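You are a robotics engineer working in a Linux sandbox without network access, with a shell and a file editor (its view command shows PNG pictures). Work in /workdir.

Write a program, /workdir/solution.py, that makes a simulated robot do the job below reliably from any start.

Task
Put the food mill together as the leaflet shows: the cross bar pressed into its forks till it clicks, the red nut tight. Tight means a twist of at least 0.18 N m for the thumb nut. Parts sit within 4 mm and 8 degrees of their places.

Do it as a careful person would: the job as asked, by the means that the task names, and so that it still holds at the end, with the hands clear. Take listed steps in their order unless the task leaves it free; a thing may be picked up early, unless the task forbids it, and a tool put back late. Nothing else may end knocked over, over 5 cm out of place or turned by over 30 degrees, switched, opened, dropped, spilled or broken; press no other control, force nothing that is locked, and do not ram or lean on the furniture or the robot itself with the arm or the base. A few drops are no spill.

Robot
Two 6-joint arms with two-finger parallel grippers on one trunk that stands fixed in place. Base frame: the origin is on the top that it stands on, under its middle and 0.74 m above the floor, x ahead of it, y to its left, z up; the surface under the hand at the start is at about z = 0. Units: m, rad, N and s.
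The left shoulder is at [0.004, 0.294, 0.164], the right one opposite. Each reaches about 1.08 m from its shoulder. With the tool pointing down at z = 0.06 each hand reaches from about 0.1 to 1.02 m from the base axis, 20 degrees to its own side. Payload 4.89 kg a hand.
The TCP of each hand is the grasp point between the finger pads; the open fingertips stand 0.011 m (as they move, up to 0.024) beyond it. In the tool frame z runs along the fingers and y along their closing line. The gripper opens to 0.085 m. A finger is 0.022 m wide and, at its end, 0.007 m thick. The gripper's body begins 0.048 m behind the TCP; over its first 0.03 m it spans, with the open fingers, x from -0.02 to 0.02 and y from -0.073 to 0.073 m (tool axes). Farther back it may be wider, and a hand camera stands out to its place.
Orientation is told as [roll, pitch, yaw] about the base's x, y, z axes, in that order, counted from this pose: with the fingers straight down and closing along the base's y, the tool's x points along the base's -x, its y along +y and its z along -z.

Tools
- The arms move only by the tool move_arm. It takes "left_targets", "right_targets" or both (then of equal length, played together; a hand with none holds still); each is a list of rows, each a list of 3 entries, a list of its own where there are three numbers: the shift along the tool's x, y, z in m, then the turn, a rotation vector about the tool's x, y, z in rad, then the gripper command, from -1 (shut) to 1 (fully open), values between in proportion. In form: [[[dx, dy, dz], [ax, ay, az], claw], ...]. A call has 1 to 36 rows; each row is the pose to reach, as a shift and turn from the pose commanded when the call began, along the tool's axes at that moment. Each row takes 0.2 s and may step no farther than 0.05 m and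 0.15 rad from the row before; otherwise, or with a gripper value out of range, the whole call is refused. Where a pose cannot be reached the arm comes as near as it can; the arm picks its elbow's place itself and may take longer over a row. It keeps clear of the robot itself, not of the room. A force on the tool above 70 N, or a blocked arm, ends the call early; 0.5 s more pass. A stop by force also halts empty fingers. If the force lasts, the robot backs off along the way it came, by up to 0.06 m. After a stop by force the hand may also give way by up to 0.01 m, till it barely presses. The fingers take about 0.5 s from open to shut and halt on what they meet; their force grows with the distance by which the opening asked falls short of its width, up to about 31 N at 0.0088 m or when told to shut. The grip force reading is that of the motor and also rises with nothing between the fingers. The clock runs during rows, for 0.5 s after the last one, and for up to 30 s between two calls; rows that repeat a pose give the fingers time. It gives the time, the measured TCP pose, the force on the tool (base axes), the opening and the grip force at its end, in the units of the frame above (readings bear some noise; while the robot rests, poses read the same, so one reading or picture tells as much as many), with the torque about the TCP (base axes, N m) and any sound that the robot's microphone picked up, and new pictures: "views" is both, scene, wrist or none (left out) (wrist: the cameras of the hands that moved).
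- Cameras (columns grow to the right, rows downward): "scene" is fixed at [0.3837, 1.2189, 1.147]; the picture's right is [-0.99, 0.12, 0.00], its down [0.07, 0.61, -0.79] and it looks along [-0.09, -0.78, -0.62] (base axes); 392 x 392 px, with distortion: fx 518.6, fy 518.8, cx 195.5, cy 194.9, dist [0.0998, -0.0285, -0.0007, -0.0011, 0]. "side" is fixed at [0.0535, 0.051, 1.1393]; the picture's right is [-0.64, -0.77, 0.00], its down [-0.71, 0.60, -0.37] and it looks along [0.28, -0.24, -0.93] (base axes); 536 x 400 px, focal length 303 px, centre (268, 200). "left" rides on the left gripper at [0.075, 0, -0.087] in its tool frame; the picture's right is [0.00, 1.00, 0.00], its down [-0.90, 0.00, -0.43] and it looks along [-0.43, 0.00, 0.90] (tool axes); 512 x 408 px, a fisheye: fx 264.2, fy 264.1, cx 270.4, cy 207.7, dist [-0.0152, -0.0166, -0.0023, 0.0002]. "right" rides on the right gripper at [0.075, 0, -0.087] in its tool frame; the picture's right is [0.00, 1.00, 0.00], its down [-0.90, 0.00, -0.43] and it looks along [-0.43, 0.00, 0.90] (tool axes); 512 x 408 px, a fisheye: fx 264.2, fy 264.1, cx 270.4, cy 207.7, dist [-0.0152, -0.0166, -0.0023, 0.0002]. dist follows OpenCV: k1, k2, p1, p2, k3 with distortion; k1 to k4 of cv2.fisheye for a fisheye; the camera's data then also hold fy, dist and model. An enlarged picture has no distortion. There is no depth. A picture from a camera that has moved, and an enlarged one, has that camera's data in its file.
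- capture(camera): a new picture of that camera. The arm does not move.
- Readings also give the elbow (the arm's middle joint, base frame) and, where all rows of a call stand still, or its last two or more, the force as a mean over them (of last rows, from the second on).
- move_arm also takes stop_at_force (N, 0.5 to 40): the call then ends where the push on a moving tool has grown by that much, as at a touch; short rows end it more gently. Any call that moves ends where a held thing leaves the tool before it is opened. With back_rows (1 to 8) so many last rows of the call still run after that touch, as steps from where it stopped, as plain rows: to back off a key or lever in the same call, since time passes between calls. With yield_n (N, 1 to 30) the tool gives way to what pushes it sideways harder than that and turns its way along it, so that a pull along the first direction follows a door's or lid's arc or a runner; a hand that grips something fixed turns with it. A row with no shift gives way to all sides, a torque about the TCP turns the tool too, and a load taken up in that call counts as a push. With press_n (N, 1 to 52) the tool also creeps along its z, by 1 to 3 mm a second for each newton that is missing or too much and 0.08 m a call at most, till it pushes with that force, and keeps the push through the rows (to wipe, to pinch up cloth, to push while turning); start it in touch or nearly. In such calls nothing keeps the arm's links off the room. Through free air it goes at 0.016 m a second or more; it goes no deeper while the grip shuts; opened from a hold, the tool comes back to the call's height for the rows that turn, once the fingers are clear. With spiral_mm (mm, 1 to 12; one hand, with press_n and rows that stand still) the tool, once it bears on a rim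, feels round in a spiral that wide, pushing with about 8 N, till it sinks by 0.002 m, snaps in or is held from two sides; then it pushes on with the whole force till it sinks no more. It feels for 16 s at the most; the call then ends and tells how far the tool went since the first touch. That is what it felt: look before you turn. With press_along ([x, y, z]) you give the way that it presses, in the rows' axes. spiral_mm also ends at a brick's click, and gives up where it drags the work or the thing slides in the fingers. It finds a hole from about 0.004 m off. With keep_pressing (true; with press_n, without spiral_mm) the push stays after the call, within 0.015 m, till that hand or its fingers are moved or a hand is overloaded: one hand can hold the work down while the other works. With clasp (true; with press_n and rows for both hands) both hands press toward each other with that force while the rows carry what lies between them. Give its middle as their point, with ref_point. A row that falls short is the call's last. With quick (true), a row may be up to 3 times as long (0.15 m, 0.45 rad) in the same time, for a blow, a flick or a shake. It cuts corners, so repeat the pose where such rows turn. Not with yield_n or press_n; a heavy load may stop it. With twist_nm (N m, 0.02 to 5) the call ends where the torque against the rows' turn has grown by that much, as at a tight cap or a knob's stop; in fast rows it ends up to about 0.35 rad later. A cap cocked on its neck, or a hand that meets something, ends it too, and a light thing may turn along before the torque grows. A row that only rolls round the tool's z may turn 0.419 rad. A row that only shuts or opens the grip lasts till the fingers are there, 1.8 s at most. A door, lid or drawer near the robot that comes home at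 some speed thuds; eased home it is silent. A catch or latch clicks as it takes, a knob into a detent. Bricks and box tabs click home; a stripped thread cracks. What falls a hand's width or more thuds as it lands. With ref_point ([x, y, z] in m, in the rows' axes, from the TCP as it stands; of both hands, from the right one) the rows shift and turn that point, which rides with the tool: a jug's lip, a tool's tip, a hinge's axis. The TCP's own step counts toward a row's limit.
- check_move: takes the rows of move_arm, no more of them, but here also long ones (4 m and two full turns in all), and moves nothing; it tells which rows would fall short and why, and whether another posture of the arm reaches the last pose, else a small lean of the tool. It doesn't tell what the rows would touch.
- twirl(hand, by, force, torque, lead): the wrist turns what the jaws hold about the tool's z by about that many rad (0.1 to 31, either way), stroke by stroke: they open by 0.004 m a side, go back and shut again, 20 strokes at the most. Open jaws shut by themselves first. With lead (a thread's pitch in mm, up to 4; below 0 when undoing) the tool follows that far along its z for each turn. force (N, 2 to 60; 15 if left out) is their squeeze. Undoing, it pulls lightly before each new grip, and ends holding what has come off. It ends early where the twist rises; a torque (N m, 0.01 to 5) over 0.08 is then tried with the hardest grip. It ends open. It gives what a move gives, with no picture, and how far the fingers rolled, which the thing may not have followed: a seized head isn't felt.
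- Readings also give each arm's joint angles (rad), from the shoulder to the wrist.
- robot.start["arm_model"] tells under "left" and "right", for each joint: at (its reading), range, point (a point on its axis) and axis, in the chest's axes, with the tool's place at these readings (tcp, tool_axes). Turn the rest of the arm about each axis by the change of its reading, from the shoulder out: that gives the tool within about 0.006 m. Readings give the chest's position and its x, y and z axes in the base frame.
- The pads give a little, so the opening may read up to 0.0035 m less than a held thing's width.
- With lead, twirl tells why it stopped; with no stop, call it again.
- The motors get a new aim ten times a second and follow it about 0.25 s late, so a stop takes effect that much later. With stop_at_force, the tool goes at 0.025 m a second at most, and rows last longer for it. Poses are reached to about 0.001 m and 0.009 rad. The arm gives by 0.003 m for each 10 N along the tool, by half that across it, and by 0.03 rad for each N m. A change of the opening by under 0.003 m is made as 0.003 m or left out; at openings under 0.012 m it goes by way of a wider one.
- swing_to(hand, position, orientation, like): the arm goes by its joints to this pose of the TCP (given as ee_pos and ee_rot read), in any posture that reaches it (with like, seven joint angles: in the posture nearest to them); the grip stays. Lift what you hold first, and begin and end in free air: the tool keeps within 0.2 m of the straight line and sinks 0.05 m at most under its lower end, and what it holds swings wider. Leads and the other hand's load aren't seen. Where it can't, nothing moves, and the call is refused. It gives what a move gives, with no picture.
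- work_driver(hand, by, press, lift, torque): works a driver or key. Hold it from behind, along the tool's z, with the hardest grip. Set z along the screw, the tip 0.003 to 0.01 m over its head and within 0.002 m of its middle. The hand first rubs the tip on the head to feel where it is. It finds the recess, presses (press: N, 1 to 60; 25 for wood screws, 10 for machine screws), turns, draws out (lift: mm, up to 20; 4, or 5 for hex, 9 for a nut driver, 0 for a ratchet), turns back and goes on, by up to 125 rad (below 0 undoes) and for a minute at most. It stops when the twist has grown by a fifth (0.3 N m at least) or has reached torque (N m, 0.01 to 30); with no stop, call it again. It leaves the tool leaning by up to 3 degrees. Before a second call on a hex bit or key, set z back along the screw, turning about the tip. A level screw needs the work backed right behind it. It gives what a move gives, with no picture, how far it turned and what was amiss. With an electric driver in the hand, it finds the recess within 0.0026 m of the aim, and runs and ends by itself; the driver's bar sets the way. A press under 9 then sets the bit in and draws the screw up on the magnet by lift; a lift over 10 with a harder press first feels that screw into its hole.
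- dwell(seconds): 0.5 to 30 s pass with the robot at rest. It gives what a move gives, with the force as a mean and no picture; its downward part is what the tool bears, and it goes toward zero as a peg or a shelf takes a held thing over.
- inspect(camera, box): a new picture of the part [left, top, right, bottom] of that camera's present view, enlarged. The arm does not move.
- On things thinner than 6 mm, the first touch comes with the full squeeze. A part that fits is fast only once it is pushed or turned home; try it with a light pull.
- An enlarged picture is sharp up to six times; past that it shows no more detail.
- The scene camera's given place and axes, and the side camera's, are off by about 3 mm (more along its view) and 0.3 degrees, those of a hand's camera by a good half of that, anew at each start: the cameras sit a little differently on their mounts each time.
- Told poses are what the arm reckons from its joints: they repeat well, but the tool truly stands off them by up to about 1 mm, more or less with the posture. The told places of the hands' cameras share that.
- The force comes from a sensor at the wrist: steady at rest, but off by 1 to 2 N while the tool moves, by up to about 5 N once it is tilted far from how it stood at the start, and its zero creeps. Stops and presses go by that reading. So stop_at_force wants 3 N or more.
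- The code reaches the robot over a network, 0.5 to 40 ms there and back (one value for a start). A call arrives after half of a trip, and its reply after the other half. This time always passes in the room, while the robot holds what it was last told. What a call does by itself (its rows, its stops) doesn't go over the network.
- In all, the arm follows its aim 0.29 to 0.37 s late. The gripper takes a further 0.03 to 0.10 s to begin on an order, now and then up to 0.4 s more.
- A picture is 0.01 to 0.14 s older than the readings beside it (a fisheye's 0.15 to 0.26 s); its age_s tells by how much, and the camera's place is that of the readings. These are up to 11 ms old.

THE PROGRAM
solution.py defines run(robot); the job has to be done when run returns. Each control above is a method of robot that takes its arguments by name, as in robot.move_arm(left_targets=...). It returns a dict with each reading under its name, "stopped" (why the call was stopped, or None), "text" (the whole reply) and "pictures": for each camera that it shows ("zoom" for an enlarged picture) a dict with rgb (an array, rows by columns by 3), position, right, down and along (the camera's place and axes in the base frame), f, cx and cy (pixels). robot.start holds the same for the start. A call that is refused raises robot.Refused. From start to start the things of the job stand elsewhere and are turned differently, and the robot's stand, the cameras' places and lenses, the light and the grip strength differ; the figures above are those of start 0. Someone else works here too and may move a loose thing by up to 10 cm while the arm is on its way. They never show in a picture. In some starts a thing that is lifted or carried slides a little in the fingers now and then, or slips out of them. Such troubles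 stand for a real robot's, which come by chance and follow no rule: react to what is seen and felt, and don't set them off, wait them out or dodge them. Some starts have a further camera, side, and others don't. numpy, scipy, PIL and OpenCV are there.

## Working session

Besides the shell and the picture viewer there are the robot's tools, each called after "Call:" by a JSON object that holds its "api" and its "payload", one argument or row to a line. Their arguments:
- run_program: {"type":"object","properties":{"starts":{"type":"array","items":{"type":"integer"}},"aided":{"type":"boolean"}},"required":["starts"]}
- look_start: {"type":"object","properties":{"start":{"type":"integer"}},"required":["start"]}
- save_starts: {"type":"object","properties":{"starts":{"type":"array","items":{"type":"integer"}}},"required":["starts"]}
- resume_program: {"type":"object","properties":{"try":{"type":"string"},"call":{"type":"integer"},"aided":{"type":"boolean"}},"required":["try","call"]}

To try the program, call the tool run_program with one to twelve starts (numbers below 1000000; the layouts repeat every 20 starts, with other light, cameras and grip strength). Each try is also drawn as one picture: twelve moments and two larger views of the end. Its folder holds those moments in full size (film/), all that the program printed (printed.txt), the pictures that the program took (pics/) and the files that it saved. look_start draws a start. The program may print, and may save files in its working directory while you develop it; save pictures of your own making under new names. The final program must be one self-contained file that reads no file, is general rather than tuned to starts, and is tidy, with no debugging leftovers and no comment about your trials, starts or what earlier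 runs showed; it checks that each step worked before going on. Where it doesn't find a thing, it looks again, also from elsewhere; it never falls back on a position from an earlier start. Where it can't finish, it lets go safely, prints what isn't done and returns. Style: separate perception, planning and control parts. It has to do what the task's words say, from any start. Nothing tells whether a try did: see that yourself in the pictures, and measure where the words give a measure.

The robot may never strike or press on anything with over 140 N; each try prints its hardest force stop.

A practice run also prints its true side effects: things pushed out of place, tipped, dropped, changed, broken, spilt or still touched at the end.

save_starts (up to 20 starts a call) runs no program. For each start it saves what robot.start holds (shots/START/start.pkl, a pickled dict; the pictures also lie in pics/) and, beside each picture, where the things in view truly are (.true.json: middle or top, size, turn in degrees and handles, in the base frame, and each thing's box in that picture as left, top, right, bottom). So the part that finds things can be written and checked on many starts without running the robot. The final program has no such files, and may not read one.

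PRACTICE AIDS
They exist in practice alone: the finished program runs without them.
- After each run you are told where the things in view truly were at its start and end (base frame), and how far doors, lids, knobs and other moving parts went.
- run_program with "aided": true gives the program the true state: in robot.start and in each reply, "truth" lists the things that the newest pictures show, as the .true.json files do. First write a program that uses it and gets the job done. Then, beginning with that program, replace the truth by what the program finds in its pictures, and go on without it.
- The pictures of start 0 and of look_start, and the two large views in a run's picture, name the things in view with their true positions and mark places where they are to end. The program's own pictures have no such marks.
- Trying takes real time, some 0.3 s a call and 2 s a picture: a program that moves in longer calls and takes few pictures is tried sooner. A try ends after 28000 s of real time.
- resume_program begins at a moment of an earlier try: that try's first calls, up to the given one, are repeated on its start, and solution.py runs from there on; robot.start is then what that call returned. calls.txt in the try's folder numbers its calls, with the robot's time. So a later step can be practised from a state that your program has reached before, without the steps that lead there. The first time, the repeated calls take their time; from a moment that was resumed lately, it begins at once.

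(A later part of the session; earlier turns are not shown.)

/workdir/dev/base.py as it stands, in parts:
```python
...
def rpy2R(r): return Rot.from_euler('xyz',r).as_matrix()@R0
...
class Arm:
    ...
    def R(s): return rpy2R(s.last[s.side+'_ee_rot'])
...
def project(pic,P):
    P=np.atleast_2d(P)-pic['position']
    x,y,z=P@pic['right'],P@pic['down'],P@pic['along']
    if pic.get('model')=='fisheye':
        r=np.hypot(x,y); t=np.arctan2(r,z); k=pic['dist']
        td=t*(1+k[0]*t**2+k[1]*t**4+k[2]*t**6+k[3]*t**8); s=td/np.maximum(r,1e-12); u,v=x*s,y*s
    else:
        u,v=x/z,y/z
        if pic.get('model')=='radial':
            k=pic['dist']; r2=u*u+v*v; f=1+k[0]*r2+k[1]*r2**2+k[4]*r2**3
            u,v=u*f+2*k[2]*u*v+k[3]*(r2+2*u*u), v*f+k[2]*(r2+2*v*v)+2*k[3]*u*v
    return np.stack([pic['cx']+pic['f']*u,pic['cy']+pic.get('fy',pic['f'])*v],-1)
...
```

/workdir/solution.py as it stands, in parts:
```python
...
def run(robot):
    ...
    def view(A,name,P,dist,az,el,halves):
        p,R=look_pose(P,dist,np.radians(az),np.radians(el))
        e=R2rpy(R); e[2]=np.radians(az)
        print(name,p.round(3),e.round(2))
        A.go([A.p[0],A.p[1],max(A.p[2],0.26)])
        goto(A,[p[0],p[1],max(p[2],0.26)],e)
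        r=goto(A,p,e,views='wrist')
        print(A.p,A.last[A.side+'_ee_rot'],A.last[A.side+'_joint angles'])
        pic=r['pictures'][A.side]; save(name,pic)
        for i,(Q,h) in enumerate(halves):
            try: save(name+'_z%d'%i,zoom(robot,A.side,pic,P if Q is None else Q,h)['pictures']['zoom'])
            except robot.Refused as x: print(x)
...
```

View /workdir/pics/m.png

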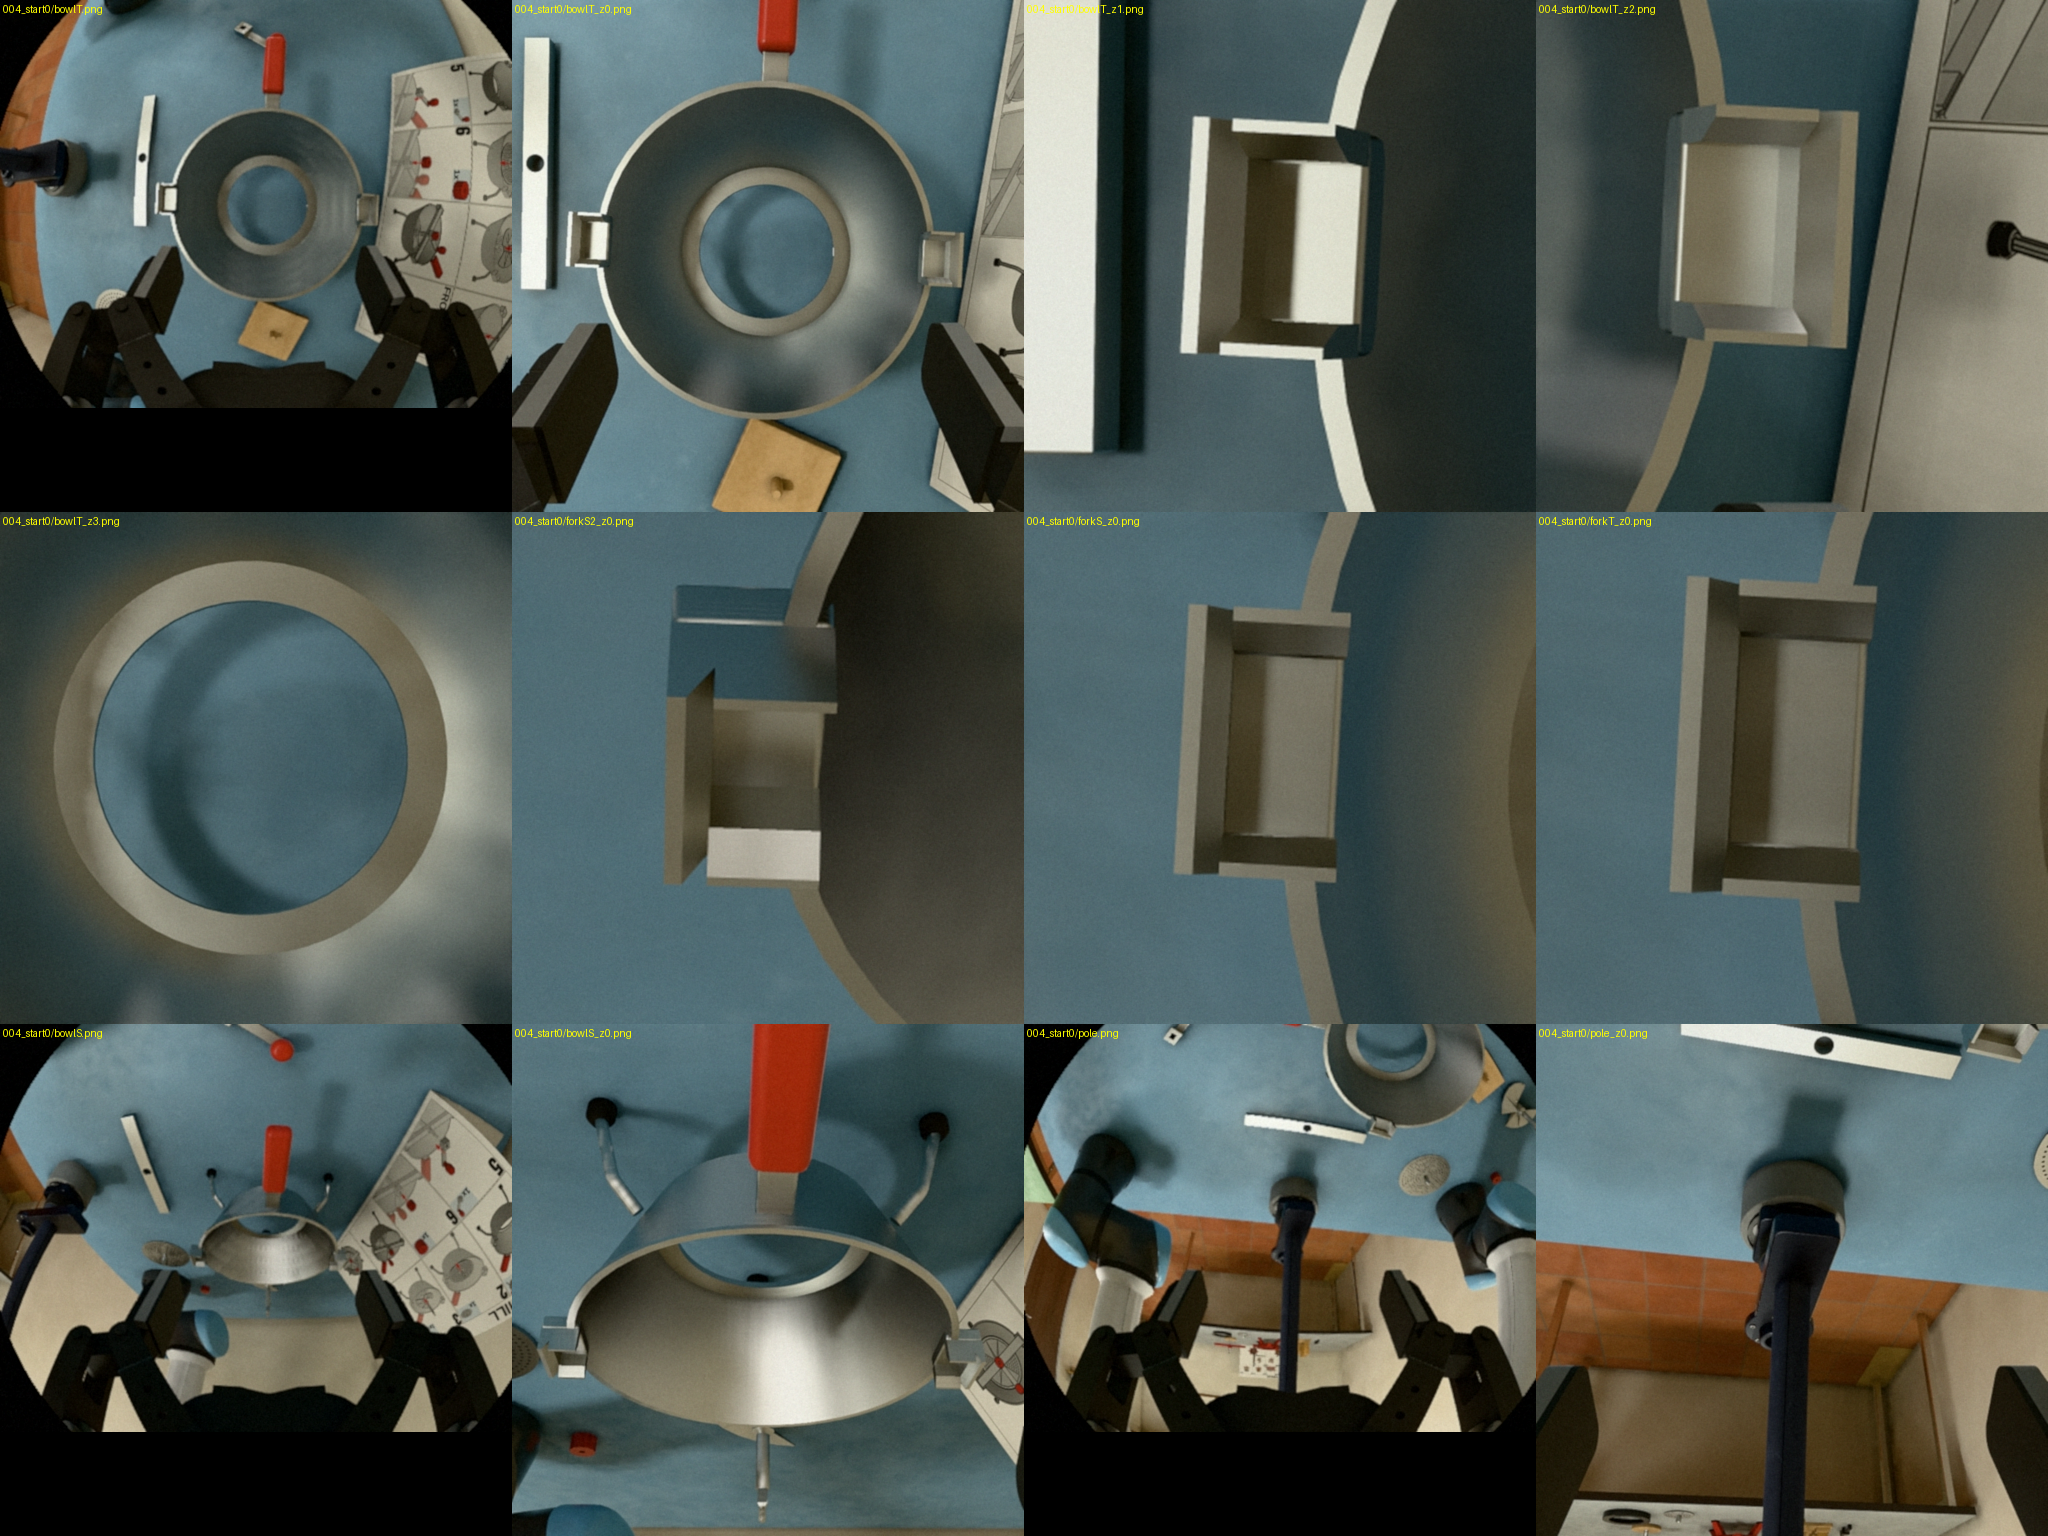

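View /workdir/pics/m2.png

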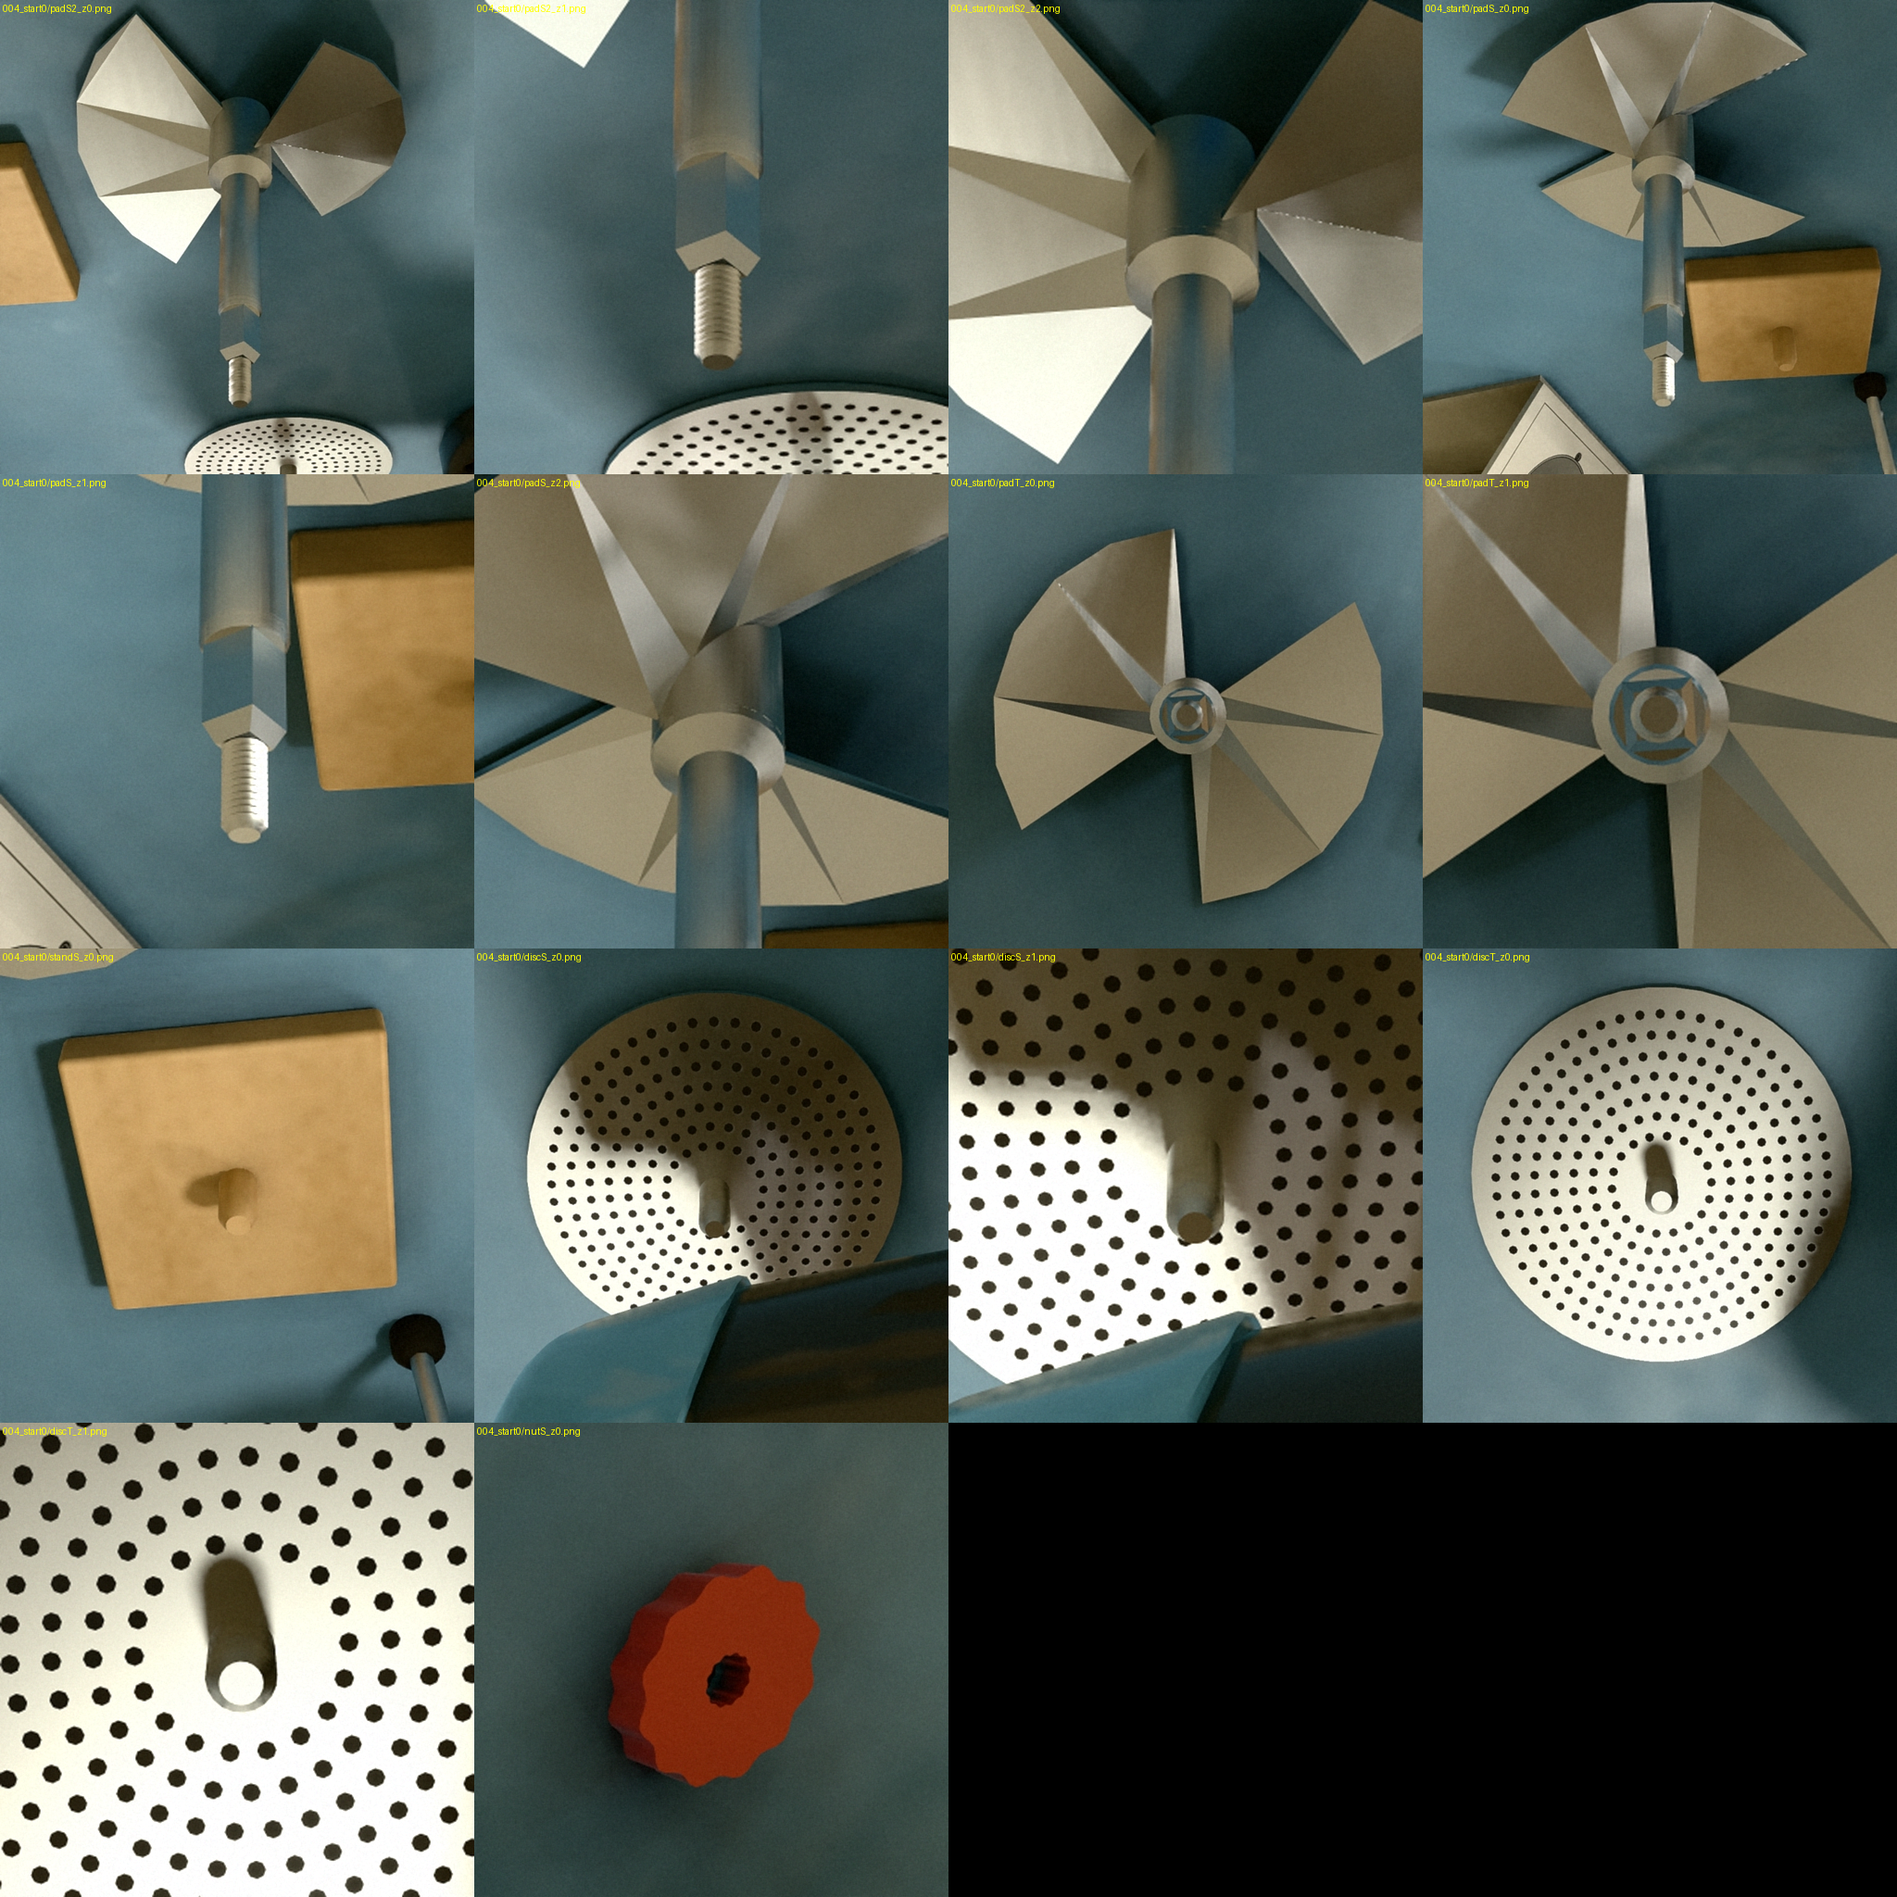

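```bash
cd /workdir; cat > dev/topviews.py <<'EOF'
import sys; sys.path.insert(0,'dev')
from base import *
xs=np.arange(1.05,-0.3,-0.0045); ys=np.arange(1.0,-1.05,-0.0045)
X,Y=np.meshgrid(xs,ys,indexing='ij'); P=np.stack([X,Y,0*X],-1).reshape(-1,3)
tiles=[]
for i in range(20):
    s=pickle.load(open(f'shots/{i}/start.pkl','rb')); pic=s['pictures']['side']
    uv=project(pic,P).reshape(X.shape+(2,)).astype(np.float32)
    im=cv2.remap(pic['rgb'],uv[...,0],uv[...,1],cv2.INTER_LINEAR)
    for x in (0,0.8): cv2.line(im,(0,int((1.05-x)/0.0045)),(1000,int((1.05-x)/0.0045)),(255,255,0),1)
    for y in (-0.8,0,0.8): cv2.line(im,(int((1.0-y)/0.0045),0),(int((1.0-y)/0.0045),1000),(255,255,0),1)
    cv2.putText(im,str(i),(5,20),0,0.7,(255,255,255),2); tiles.append(im)
    print(i,pic['position'],pic['along'],pic['f'],pic['rgb'].shape,s['pictures']['left']['f'],s['pictures']['left']['cx'],s['pictures']['left']['cy'],s['pictures']['left']['dist'])
cv2.imwrite('pics/m.png',np.vstack([np.hstack(tiles[i:i+4]) for i in range(0,20,4)])[...,::-1])
EOF
python3 dev/topviews.py
```

```text
0 [0.0535 0.051  1.1393] [ 0.2818 -0.2362 -0.9299] 302.6 (400, 536, 3) 264.2 270.4 207.7 [-0.0152 -0.0166 -0.0023  0.0002]
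1 [-0.1382  1.4866  1.0324] [ 0.2756 -0.8047 -0.5259] 549.5 (400, 536, 3) 264.2 270.4 207.7 [-0.0152 -0.0166 -0.0023  0.0002]
2 [0.6152 0.5025 0.8102] [-0.3728 -0.5714 -0.7311] 487.4 (400, 536, 3) 264.2 270.4 207.7 [-0.0152 -0.0166 -0.0023  0.0002]
3 [-0.3438  0.8598  1.5324] [ 0.373  -0.4951 -0.7847] 549.5 (400, 536, 3) 264.2 270.4 207.7 [-0.0152 -0.0166 -0.0023  0.0002]
4 [0.589  0.7416 0.697 ] [-0.3351 -0.6896 -0.642 ] 423.4 (400, 536, 3) 264.2 270.4 207.7 [-0.0152 -0.0166 -0.0023  0.0002]
5 [-0.4745  1.347   1.0321] [ 0.4195 -0.7541 -0.5054] 549.5 (400, 536, 3) 264.2 270.4 207.7 [-0.0152 -0.0166 -0.0023  0.0002]
6 [ 0.0084 -0.0542  1.1103] [ 0.2346  0.0073 -0.9721] 368.2 (400, 536, 3) 264.2 270.4 207.7 [-0.0152 -0.0166 -0.0023  0.0002]
7 [-0.2502  1.1864  1.3287] [ 0.3561 -0.6368 -0.6839] 549.5 (400, 536, 3) 264.2 270.4 207.7 [-0.0152 -0.0166 -0.0023  0.0002]
8 [-0.03   -0.0261  1.1168] [ 0.3096  0.0056 -0.9508] 388.8 (400, 536, 3) 264.2 270.4 207.7 [-0.0152 -0.0166 -0.0023  0.0002]
9 [-0.2376 -0.1733  1.4589] [ 0.3997 -0.0325 -0.9161] 549.5 (400, 536, 3) 264.2 270.4 207.7 [-0.0152 -0.0166 -0.0023  0.0002]
10 [0.6829 0.218  1.0134] [-0.368  -0.3903 -0.8439] 351.8 (400, 536, 3) 264.2 270.4 207.7 [-0.0152 -0.0166 -0.0023  0.0002]
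11 [-0.1648  1.3891  1.0418] [ 0.2611 -0.7751 -0.5754] 549.5 (400, 536, 3) 264.2 270.4 207.7 [-0.0152 -0.0166 -0.0023  0.0002]
12 [0.5481 1.4422 1.1255] [-0.1602 -0.7753 -0.611 ] 549.5 (400, 536, 3) 264.2 270.4 207.7 [-0.0152 -0.0166 -0.0023  0.0002]
13 [0.6456 0.6783 0.7604] [-0.2756 -0.6272 -0.7285] 494.1 (400, 536, 3) 264.2 270.4 207.7 [-0.0152 -0.0166 -0.0023  0.0002]
14 [-0.0377 -0.0104  1.1798] [ 0.2427 -0.0267 -0.9697] 376.6 (400, 536, 3) 264.2 270.4 207.7 [-0.0152 -0.0166 -0.0023  0.0002]
15 [-0.1306  0.5675  1.2806] [ 0.3008 -0.523  -0.7975] 415.6 (400, 536, 3) 264.2 270.4 207.7 [-0.0152 -0.0166 -0.0023  0.0002]
16 [ 0.716  -0.536   0.9502] [-0.3553  0.4223 -0.8339] 429.5 (400, 536, 3) 264.2 270.4 207.7 [-0.0152 -0.0166 -0.0023  0.0002]
17 [-0.0031  0.2897  1.0341] [ 0.4038 -0.4371 -0.8036] 529.1 (400, 536, 3) 264.2 270.4 207.7 [-0.0152 -0.0166 -0.0023  0.0002]
18 [ 0.0618 -0.4133  0.9455] [ 0.2496  0.5301 -0.8104] 500.2 (400, 536, 3) 264.2 270.4 207.7 [-0.0152 -0.0166 -0.0023  0.0002]
19 [-0.2771  0.8904  1.4297] [ 0.3634 -0.5716 -0.7357] 549.5 (400, 536, 3) 264.2 270.4 207.7 [-0.0152 -0.0166 -0.0023  0.0002]
```

View /workdir/pics/m.png

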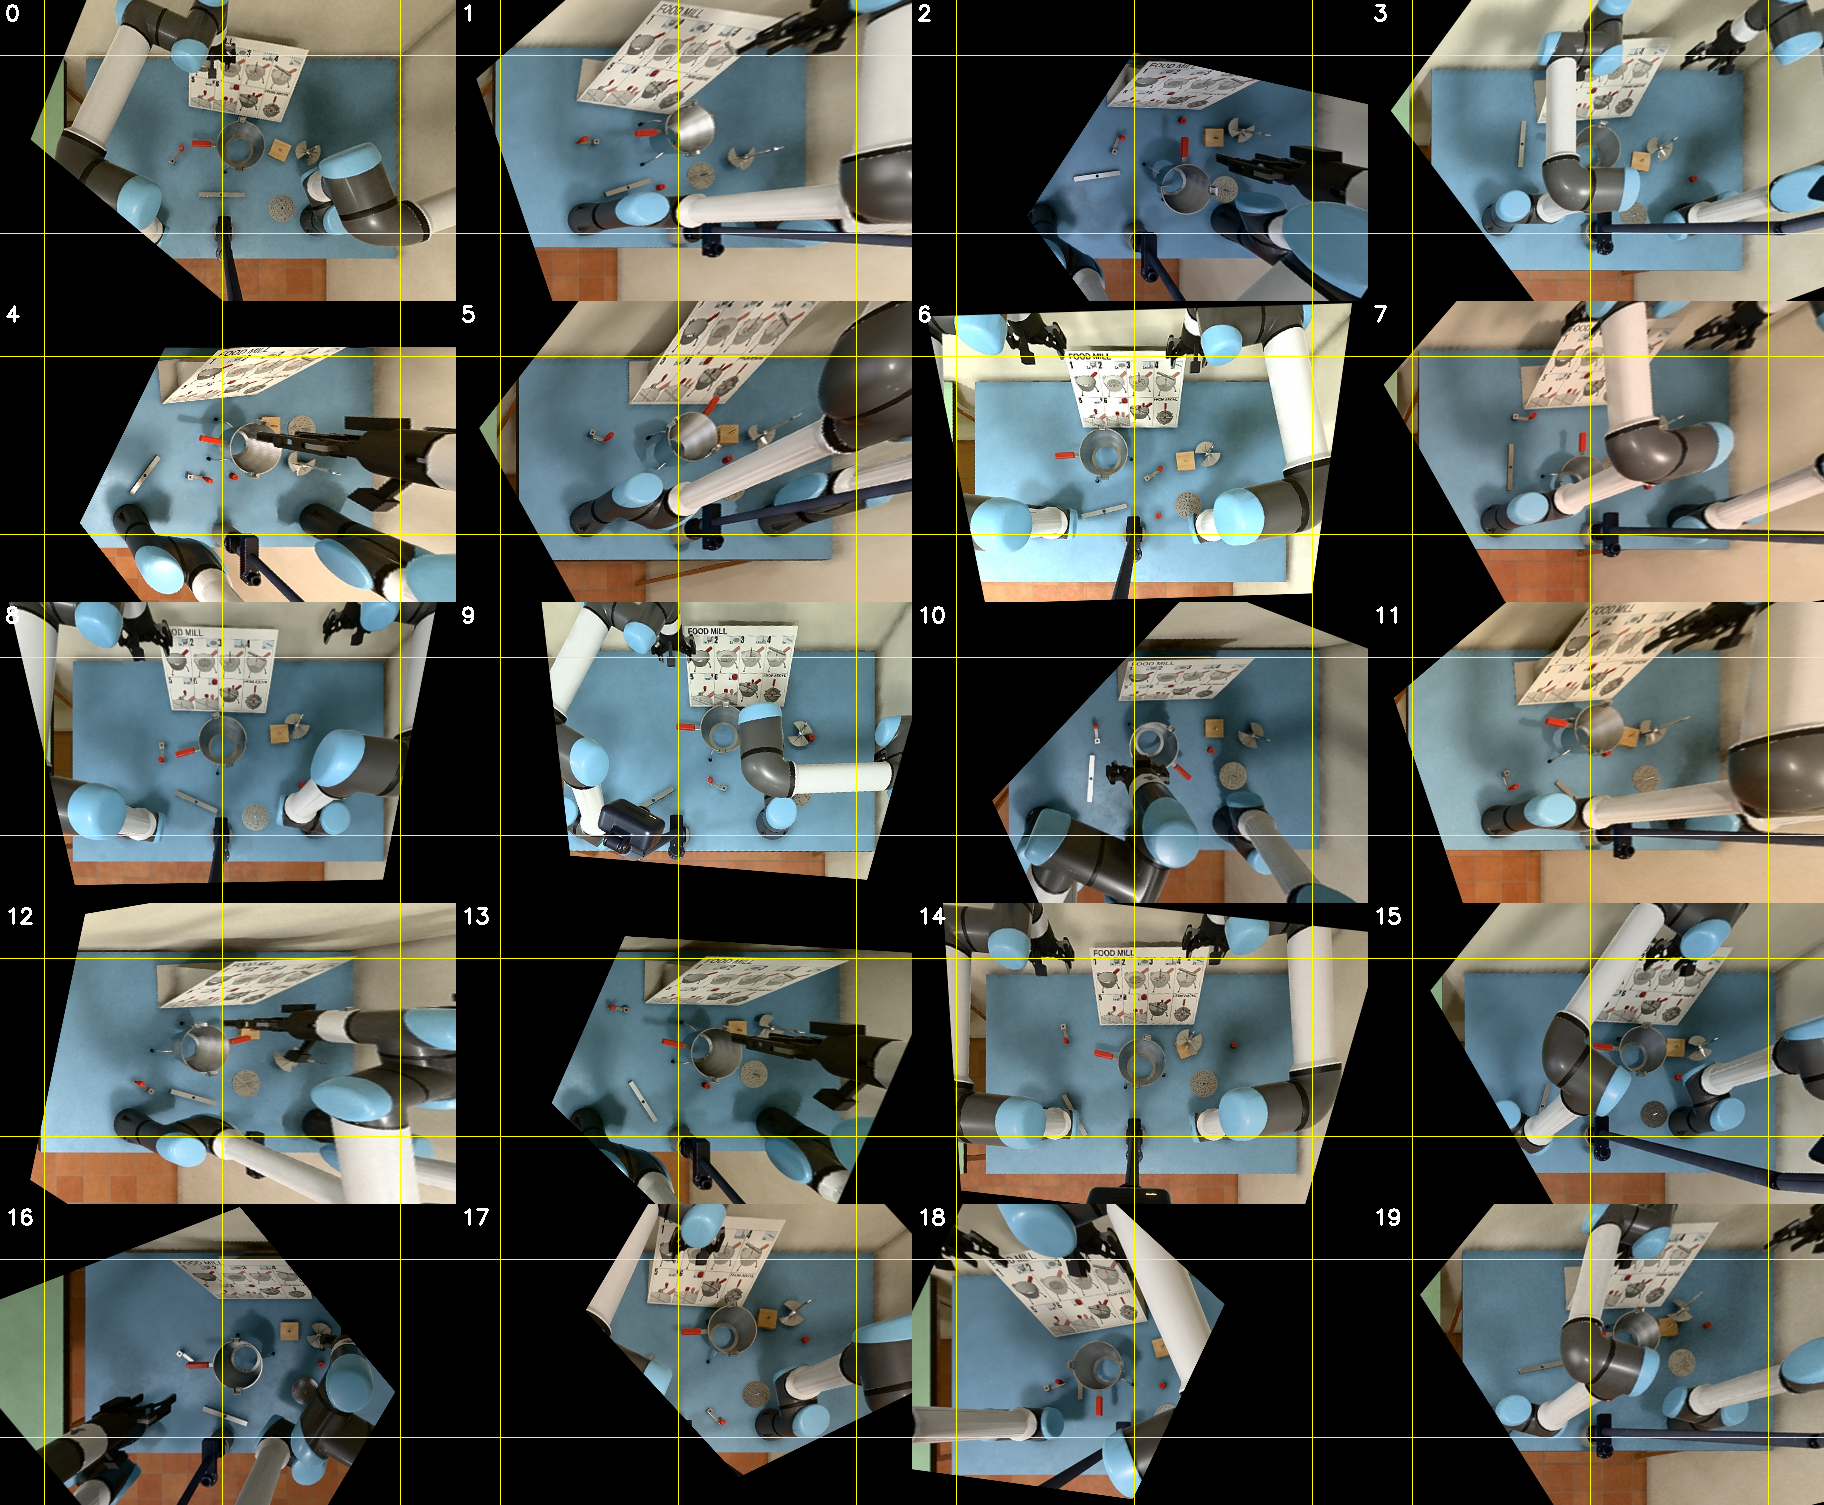

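```bash
cd /workdir; python3 -c "
import pickle,numpy as np
np.set_printoptions(precision=4,suppress=True,linewidth=200)
for i in range(20):
    s=pickle.load(open(f'shots/{i}/start.pkl','rb'))
    for side in ('left','right'):
        m=s['arm_model'][side]; P=np.array(m['point']); n=np.array(m['axis'][4])
        print(i,side,P[0],'off',((P-P[0])@n)[[1,3,4,5,6]],np.linalg.norm(np.cross(P[3]-P[1],n)).round(4),np.linalg.norm(np.cross(P[4]-P[3],n)).round(4),np.linalg.norm(P[6,:2]-P[5,:2]).round(4),(P[5,2]-m['tcp'][2]).round(4),np.array(m['at']),np.array(m['axis'][1]))
" | head -24; python3 -c "import torch" ; python3 -c "import numba"; python3 -c "import matplotlib; print('mpl')"; python3 -c "import mujoco"; python3 --version
```

```text
0 left [0.06 0.42 0.  ] off [0.138 0.007 0.007 0.134 0.134] 0.4251 0.392 0.1 0.2421 [0.4201 0.2731 0.     1.3467 1.6197 1.5708 0.4203] [0.4078 0.9131 0.    ]
0 right [ 0.06 -0.42  0.  ] off [-0.138  -0.007  -0.0071 -0.134  -0.134 ] 0.425 0.392 0.1 0.2421 [-1.184  -0.2555  0.      1.652   1.3961  1.5708 -1.184 ] [0.9262 0.3771 0.    ]
1 left [0.06 0.42 0.  ] off [0.138  0.007  0.007  0.134  0.1341] 0.4251 0.392 0.1 0.242 [ 0.0342 -0.1314  0.      1.6722  1.5408  1.5703  0.0344] [0.0342 0.9994 0.    ]
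1 right [ 0.06 -0.42  0.  ] off [-0.138  -0.007  -0.007  -0.134  -0.1339] 0.425 0.392 0.0999 0.2421 [0.4159 0.0304 0.     1.4233 1.4525 1.5713 0.4166] [-0.4041  0.9147  0.    ]
2 left [0.06 0.42 0.  ] off [0.138 0.007 0.007 0.134 0.134] 0.425 0.392 0.1003 0.2418 [0.5573 0.2018 0.     1.1982 1.4024 1.5703 0.5559] [0.5289 0.8487 0.    ]
2 right [ 0.06 -0.42  0.  ] off [-0.138 -0.007 -0.007 -0.134 -0.134] 0.425 0.392 0.1 0.242 [-1.1807 -0.1859  0.      1.6675  1.4818  1.5704 -1.1798] [0.9249 0.3803 0.    ]
3 left [0.06 0.42 0.  ] off [0.138 0.007 0.007 0.134 0.134] 0.425 0.392 0.1 0.242 [ 0.0016 -0.1623  0.      1.7342  1.5715  1.5704  0.0014] [0.0016 1.     0.    ]
3 right [ 0.06 -0.42  0.  ] off [-0.138  -0.007  -0.007  -0.134  -0.1339] 0.425 0.392 0.0997 0.2423 [ 0.3719 -0.0152  0.      1.4341  1.4163  1.5712  0.3705] [-0.3634  0.9316  0.    ]
4 left [0.06 0.42 0.  ] off [0.138 0.007 0.007 0.134 0.134] 0.425 0.392 0.1001 0.242 [ 0.1175 -0.0529  0.      1.6193  1.5671  1.5706  0.1159] [0.1173 0.9931 0.    ]
4 right [ 0.06 -0.42  0.  ] off [-0.138  -0.007  -0.007  -0.134  -0.1341] 0.4251 0.392 0.1003 0.2418 [ 0.1419 -0.0283  0.      1.6609  1.6359  1.5696  0.14  ] [-0.1414  0.99    0.    ]
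5 left [0.06 0.42 0.  ] off [0.138  0.007  0.0071 0.134  0.1341] 0.425 0.392 0.0999 0.2421 [ 0.3564 -0.0307  0.      1.4329  1.4019  1.5701  0.3564] [0.3489 0.9372 0.    ]
5 right [ 0.06 -0.42  0.  ] off [-0.138  -0.007  -0.007  -0.1341 -0.134 ] 0.425 0.392 0.0998 0.2422 [-0.1019 -0.1585  0.      1.6261  1.4661  1.5708 -0.1028] [0.1018 0.9948 0.    ]
6 left [0.06 0.42 0.  ] off [0.138  0.007  0.007  0.134  0.1341] 0.4251 0.392 0.1 0.2421 [ 0.1145 -0.041   0.      1.4392  1.3973  1.5703  0.1141] [0.1142 0.9935 0.    ]
6 right [ 0.06 -0.42  0.  ] off [-0.138  -0.007  -0.007  -0.134  -0.1341] 0.425 0.392 0.0999 0.242 [0.2093 0.0403 0.     1.5232 1.5631 1.5704 0.2087] [-0.2077  0.9782  0.    ]
7 left [0.06 0.42 0.  ] off [0.138 0.007 0.007 0.134 0.134] 0.425 0.392 0.0999 0.2421 [-0.1803  0.0321  0.      1.4411  1.4731  1.5706 -0.1806] [-0.1793  0.9838  0.    ]
7 right [ 0.06 -0.42  0.  ] off [-0.138  -0.007  -0.0069 -0.134  -0.1339] 0.425 0.3921 0.1 0.2421 [0.4177 0.2711 0.     1.2347 1.5053 1.5715 0.4184] [-0.4057  0.914   0.    ]
8 left [0.06 0.42 0.  ] off [0.138  0.007  0.007  0.134  0.1341] 0.425 0.392 0.0999 0.2421 [0.1831 0.0201 0.     1.4329 1.4526 1.5708 0.1827] [0.182  0.9833 0.    ]
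8 right [ 0.06 -0.42  0.  ] off [-0.138  -0.007  -0.0069 -0.134  -0.1339] 0.425 0.392 0.1002 0.2419 [-0.1876  0.1374  0.      1.4977  1.6364  1.5717 -0.1878] [0.1865 0.9824 0.    ]
9 left [0.06 0.42 0.  ] off [0.138  0.007  0.007  0.134  0.1339] 0.425 0.392 0.1 0.2421 [0.5252 0.3983 0.     1.1095 1.5078 1.571  0.5252] [0.5013 0.8652 0.    ]
9 right [ 0.06 -0.42  0.  ] off [-0.138 -0.007 -0.007 -0.134 -0.134] 0.4251 0.392 0.1 0.242 [-1.5207 -0.296   0.      1.909   1.6134  1.5708 -1.5209] [0.9987 0.05   0.    ]
10 left [0.06 0.42 0.  ] off [0.138 0.007 0.007 0.134 0.134] 0.4251 0.3919 0.1 0.242 [0.4145 0.0344 0.     1.3757 1.4102 1.5706 0.4149] [0.4028 0.9153 0.    ]
10 right [ 0.06 -0.42  0.  ] off [-0.138 -0.007 -0.007 -0.134 -0.134] 0.425 0.392 0.1 0.2421 [-1.3357 -0.2541  0.      1.7354  1.4806  1.5708 -1.3354] [0.9725 0.233  0.    ]
11 left [0.06 0.42 0.  ] off [0.138  0.007  0.0069 0.134  0.134 ] 0.425 0.392 0.1001 0.242 [ 0.0682 -0.0995  0.      1.646   1.5471  1.571   0.0677] [0.0683 0.9977 0.    ]
11 right [ 0.06 -0.42  0.  ] off [-0.138 -0.007 -0.007 -0.134 -0.134] 0.425 0.392 0.0998 0.2421 [0.2344 0.0693 0.     1.4357 1.5038 1.5706 0.2347] [-0.2322  0.9727  0.    ]
Python 3.13.15Traceback (most recent call last):
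  File "<string>", line 1, in <module>
    import torch
ModuleNotFoundError: No module named 'torch'
Traceback (most recent call last):
  File "<string>", line 1, in <module>
    import numba
ModuleNotFoundError: No module named 'numba'
Traceback (most recent call last):
  File "<string>", line 1, in <module>
    import matplotlib; print('mpl')
    ^^^^^^^^^^^^^^^^^
ModuleNotFoundError: No module named 'matplotlib'
```

```bash
cd /workdir; cat > dev/t1.py <<'EOF'
import sys; sys.path.insert(0,'dev')
from base import *
np.set_printoptions(precision=4,suppress=True,linewidth=200)
tiles=[]
for i in range(20):
    s=pickle.load(open(f'shots/{i}/start.pkl','rb'))
    for side in ('left','right'):
        pic=s['pictures'][side]; R=rpy2R(s[side+'_ee_rot'])
        print(i,side,R.T@(pic['position']-s[side+'_ee_pos']),R.T@pic['along'],R.T@pic['right'],pic['f'],pic['cx'],pic['cy'])
        if i<10: tiles.append(cv2.resize(pic['rgb'][235:295,140:200],None,fx=6,fy=6,interpolation=cv2.INTER_NEAREST))
cv2.imwrite('pics/m.png',np.vstack([np.hstack(tiles[i:i+5]) for i in range(0,20,5)])[...,::-1])
EOF
python3 dev/t1.py
```

```text
0 left [ 0.0749  0.0001 -0.0868] [-0.4311 -0.0003  0.9023] [0.0008 1.     0.0007] 264.2 270.4 207.7
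0 right [ 0.0754 -0.0004 -0.0894] [-0.4312 -0.0003  0.9022] [0.0007 1.     0.0008] 264.2 270.4 207.7
1 left [ 0.0754 -0.0001 -0.0869] [-0.4302  0.001   0.9027] [ 0.0002  1.     -0.0011] 264.2 270.4 207.7
1 right [ 0.0748  0.0002 -0.0889] [-0.4293  0.0034  0.9032] [ 0.0015  1.     -0.0029] 264.2 270.4 207.7
2 left [ 0.075   0.0003 -0.0873] [-0.4314 -0.0004  0.9022] [0.0006 1.     0.0008] 264.2 270.4 207.7
2 right [ 0.0747 -0.0001 -0.0883] [-0.4316 -0.0009  0.902 ] [0.0003 1.     0.0011] 264.2 270.4 207.7
3 left [ 0.0753  0.0002 -0.0868] [-0.43    0.0002  0.9029] [0.0006 1.     0.    ] 264.2 270.4 207.7
3 right [ 0.0747 -0.0002 -0.089 ] [-0.4298  0.0013  0.9029] [ 0.0005  1.     -0.0012] 264.2 270.4 207.7
4 left [ 0.0753  0.0002 -0.0869] [-0.4319 -0.0005  0.902 ] [-0.0011  1.      0.0001] 264.2 270.4 207.7
4 right [ 0.0745  0.0001 -0.0883] [-0.4303 -0.001   0.9027] [-0.0015  1.      0.0002] 264.2 270.4 207.7
5 left [ 0.0752 -0.0001 -0.0871] [-0.4294 -0.0008  0.9032] [-0.0005  1.      0.0007] 264.2 270.4 207.7
5 right [ 0.0751  0.0003 -0.0886] [-0.4306 -0.0003  0.9025] [0.0004 1.     0.0005] 264.2 270.4 207.7
6 left [ 0.0752  0.0002 -0.0872] [-0.4312 -0.0014  0.9022] [-0.0015  1.      0.0008] 264.2 270.4 207.7
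6 right [ 0.0748 -0.0002 -0.0885] [-0.4313 -0.0003  0.9022] [-0.0009  1.     -0.0001] 264.2 270.4 207.7
7 left [ 0.0754  0.0002 -0.0869] [-0.4298 -0.0007  0.903 ] [-0.0015  1.      0.0001] 264.2 270.4 207.7
7 right [ 0.0751 -0.0004 -0.0893] [-0.4297 -0.0004  0.903 ] [0.0003 1.     0.0006] 264.2 270.4 207.7
8 left [ 0.075  -0.0002 -0.087 ] [-0.4301  0.001   0.9028] [ 0.0004  1.     -0.0009] 264.2 270.4 207.7
8 right [ 0.0749  0.0003 -0.0889] [-0.43    0.0017  0.9029] [ 0.0007  1.     -0.0016] 264.2 270.4 207.7
9 left [ 0.0751 -0.0002 -0.0872] [-0.4297  0.0006  0.903 ] [ 0.0008  1.     -0.0004] 264.2 270.4 207.7
9 right [ 0.0753  0.0001 -0.0886] [-0.4297  0.      0.903 ] [0.0005 1.     0.0003] 264.2 270.4 207.7
10 left [ 0.0752 -0.0001 -0.0868] [-0.4302  0.0013  0.9027] [ 0.0019  1.     -0.0005] 264.2 270.4 207.7
10 right [ 0.0748  0.0001 -0.0894] [-0.4302  0.0015  0.9028] [ 0.0015  1.     -0.001 ] 264.2 270.4 207.7
11 left [ 0.075  -0.0002 -0.0872] [-0.4304  0.001   0.9026] [-0.0002  1.     -0.0012] 264.2 270.4 207.7
11 right [ 0.0752  0.0004 -0.0891] [-0.431  -0.0002  0.9023] [-0.002   1.     -0.0008] 264.2 270.4 207.7
12 left [ 0.0752 -0.0001 -0.087 ] [-0.431  -0.0002  0.9023] [0.0005 1.     0.0004] 264.2 270.4 207.7
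12 right [ 0.0754  0.0002 -0.0882] [-0.4312 -0.0006  0.9023] [0.0002 1.     0.0008] 264.2 270.4 207.7
13 left [ 0.075   0.0003 -0.0869] [-0.4321  0.0009  0.9018] [-0.0016  1.     -0.0018] 264.2 270.4 207.7
13 right [ 0.0754 -0.0002 -0.089 ] [-0.432   0.0003  0.9019] [-0.0017  1.     -0.0012] 264.2 270.4 207.7
14 left [ 0.0752  0.0002 -0.0869] [-0.4297  0.0009  0.903 ] [ 0.0003  1.     -0.0007] 264.2 270.4 207.7
14 right [ 0.0748 -0.0003 -0.0885] [-0.4294  0.0006  0.9031] [-0.001   1.     -0.0012] 264.2 270.4 207.7
15 left [ 0.0748 -0.0001 -0.0869] [-0.4293 -0.0004  0.9032] [0.0004 1.     0.0007] 264.2 270.4 207.7
15 right [ 0.0754  0.0003 -0.0888] [-0.4307  0.0001  0.9025] [0.0003 1.     0.0001] 264.2 270.4 207.7
16 left [ 0.0745 -0.0002 -0.0871] [-0.4303  0.0017  0.9027] [ 0.0013  1.     -0.0012] 264.2 270.4 207.7
16 right [ 0.0755  0.     -0.0893] [-0.4313  0.0015  0.9023] [ 0.0006  1.     -0.0013] 264.2 270.4 207.7
17 left [ 0.0755 -0.0004 -0.0872] [-0.43    0.0004  0.9028] [0.0023 1.     0.0007] 264.2 270.4 207.7
17 right [ 0.075  -0.0001 -0.089 ] [-0.4297  0.0008  0.9029] [ 0.0017  1.     -0.0001] 264.2 270.4 207.7
18 left [ 0.0751  0.0001 -0.0868] [-0.4306 -0.0009  0.9025] [0.     1.     0.0009] 264.2 270.4 207.7
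18 right [ 0.0752 -0.0002 -0.089 ] [-0.4294 -0.0018  0.9031] [-0.0007  1.      0.0017] 264.2 270.4 207.7
19 left [ 0.0754  0.0002 -0.087 ] [-0.4292 -0.0001  0.9033] [-0.0008  1.     -0.0003] 264.2 270.4 207.7
19 right [ 0.0748 -0.0002 -0.0888] [-0.4291  0.0001  0.9033] [-0.0006  1.     -0.0004] 264.2 270.4 207.7
```

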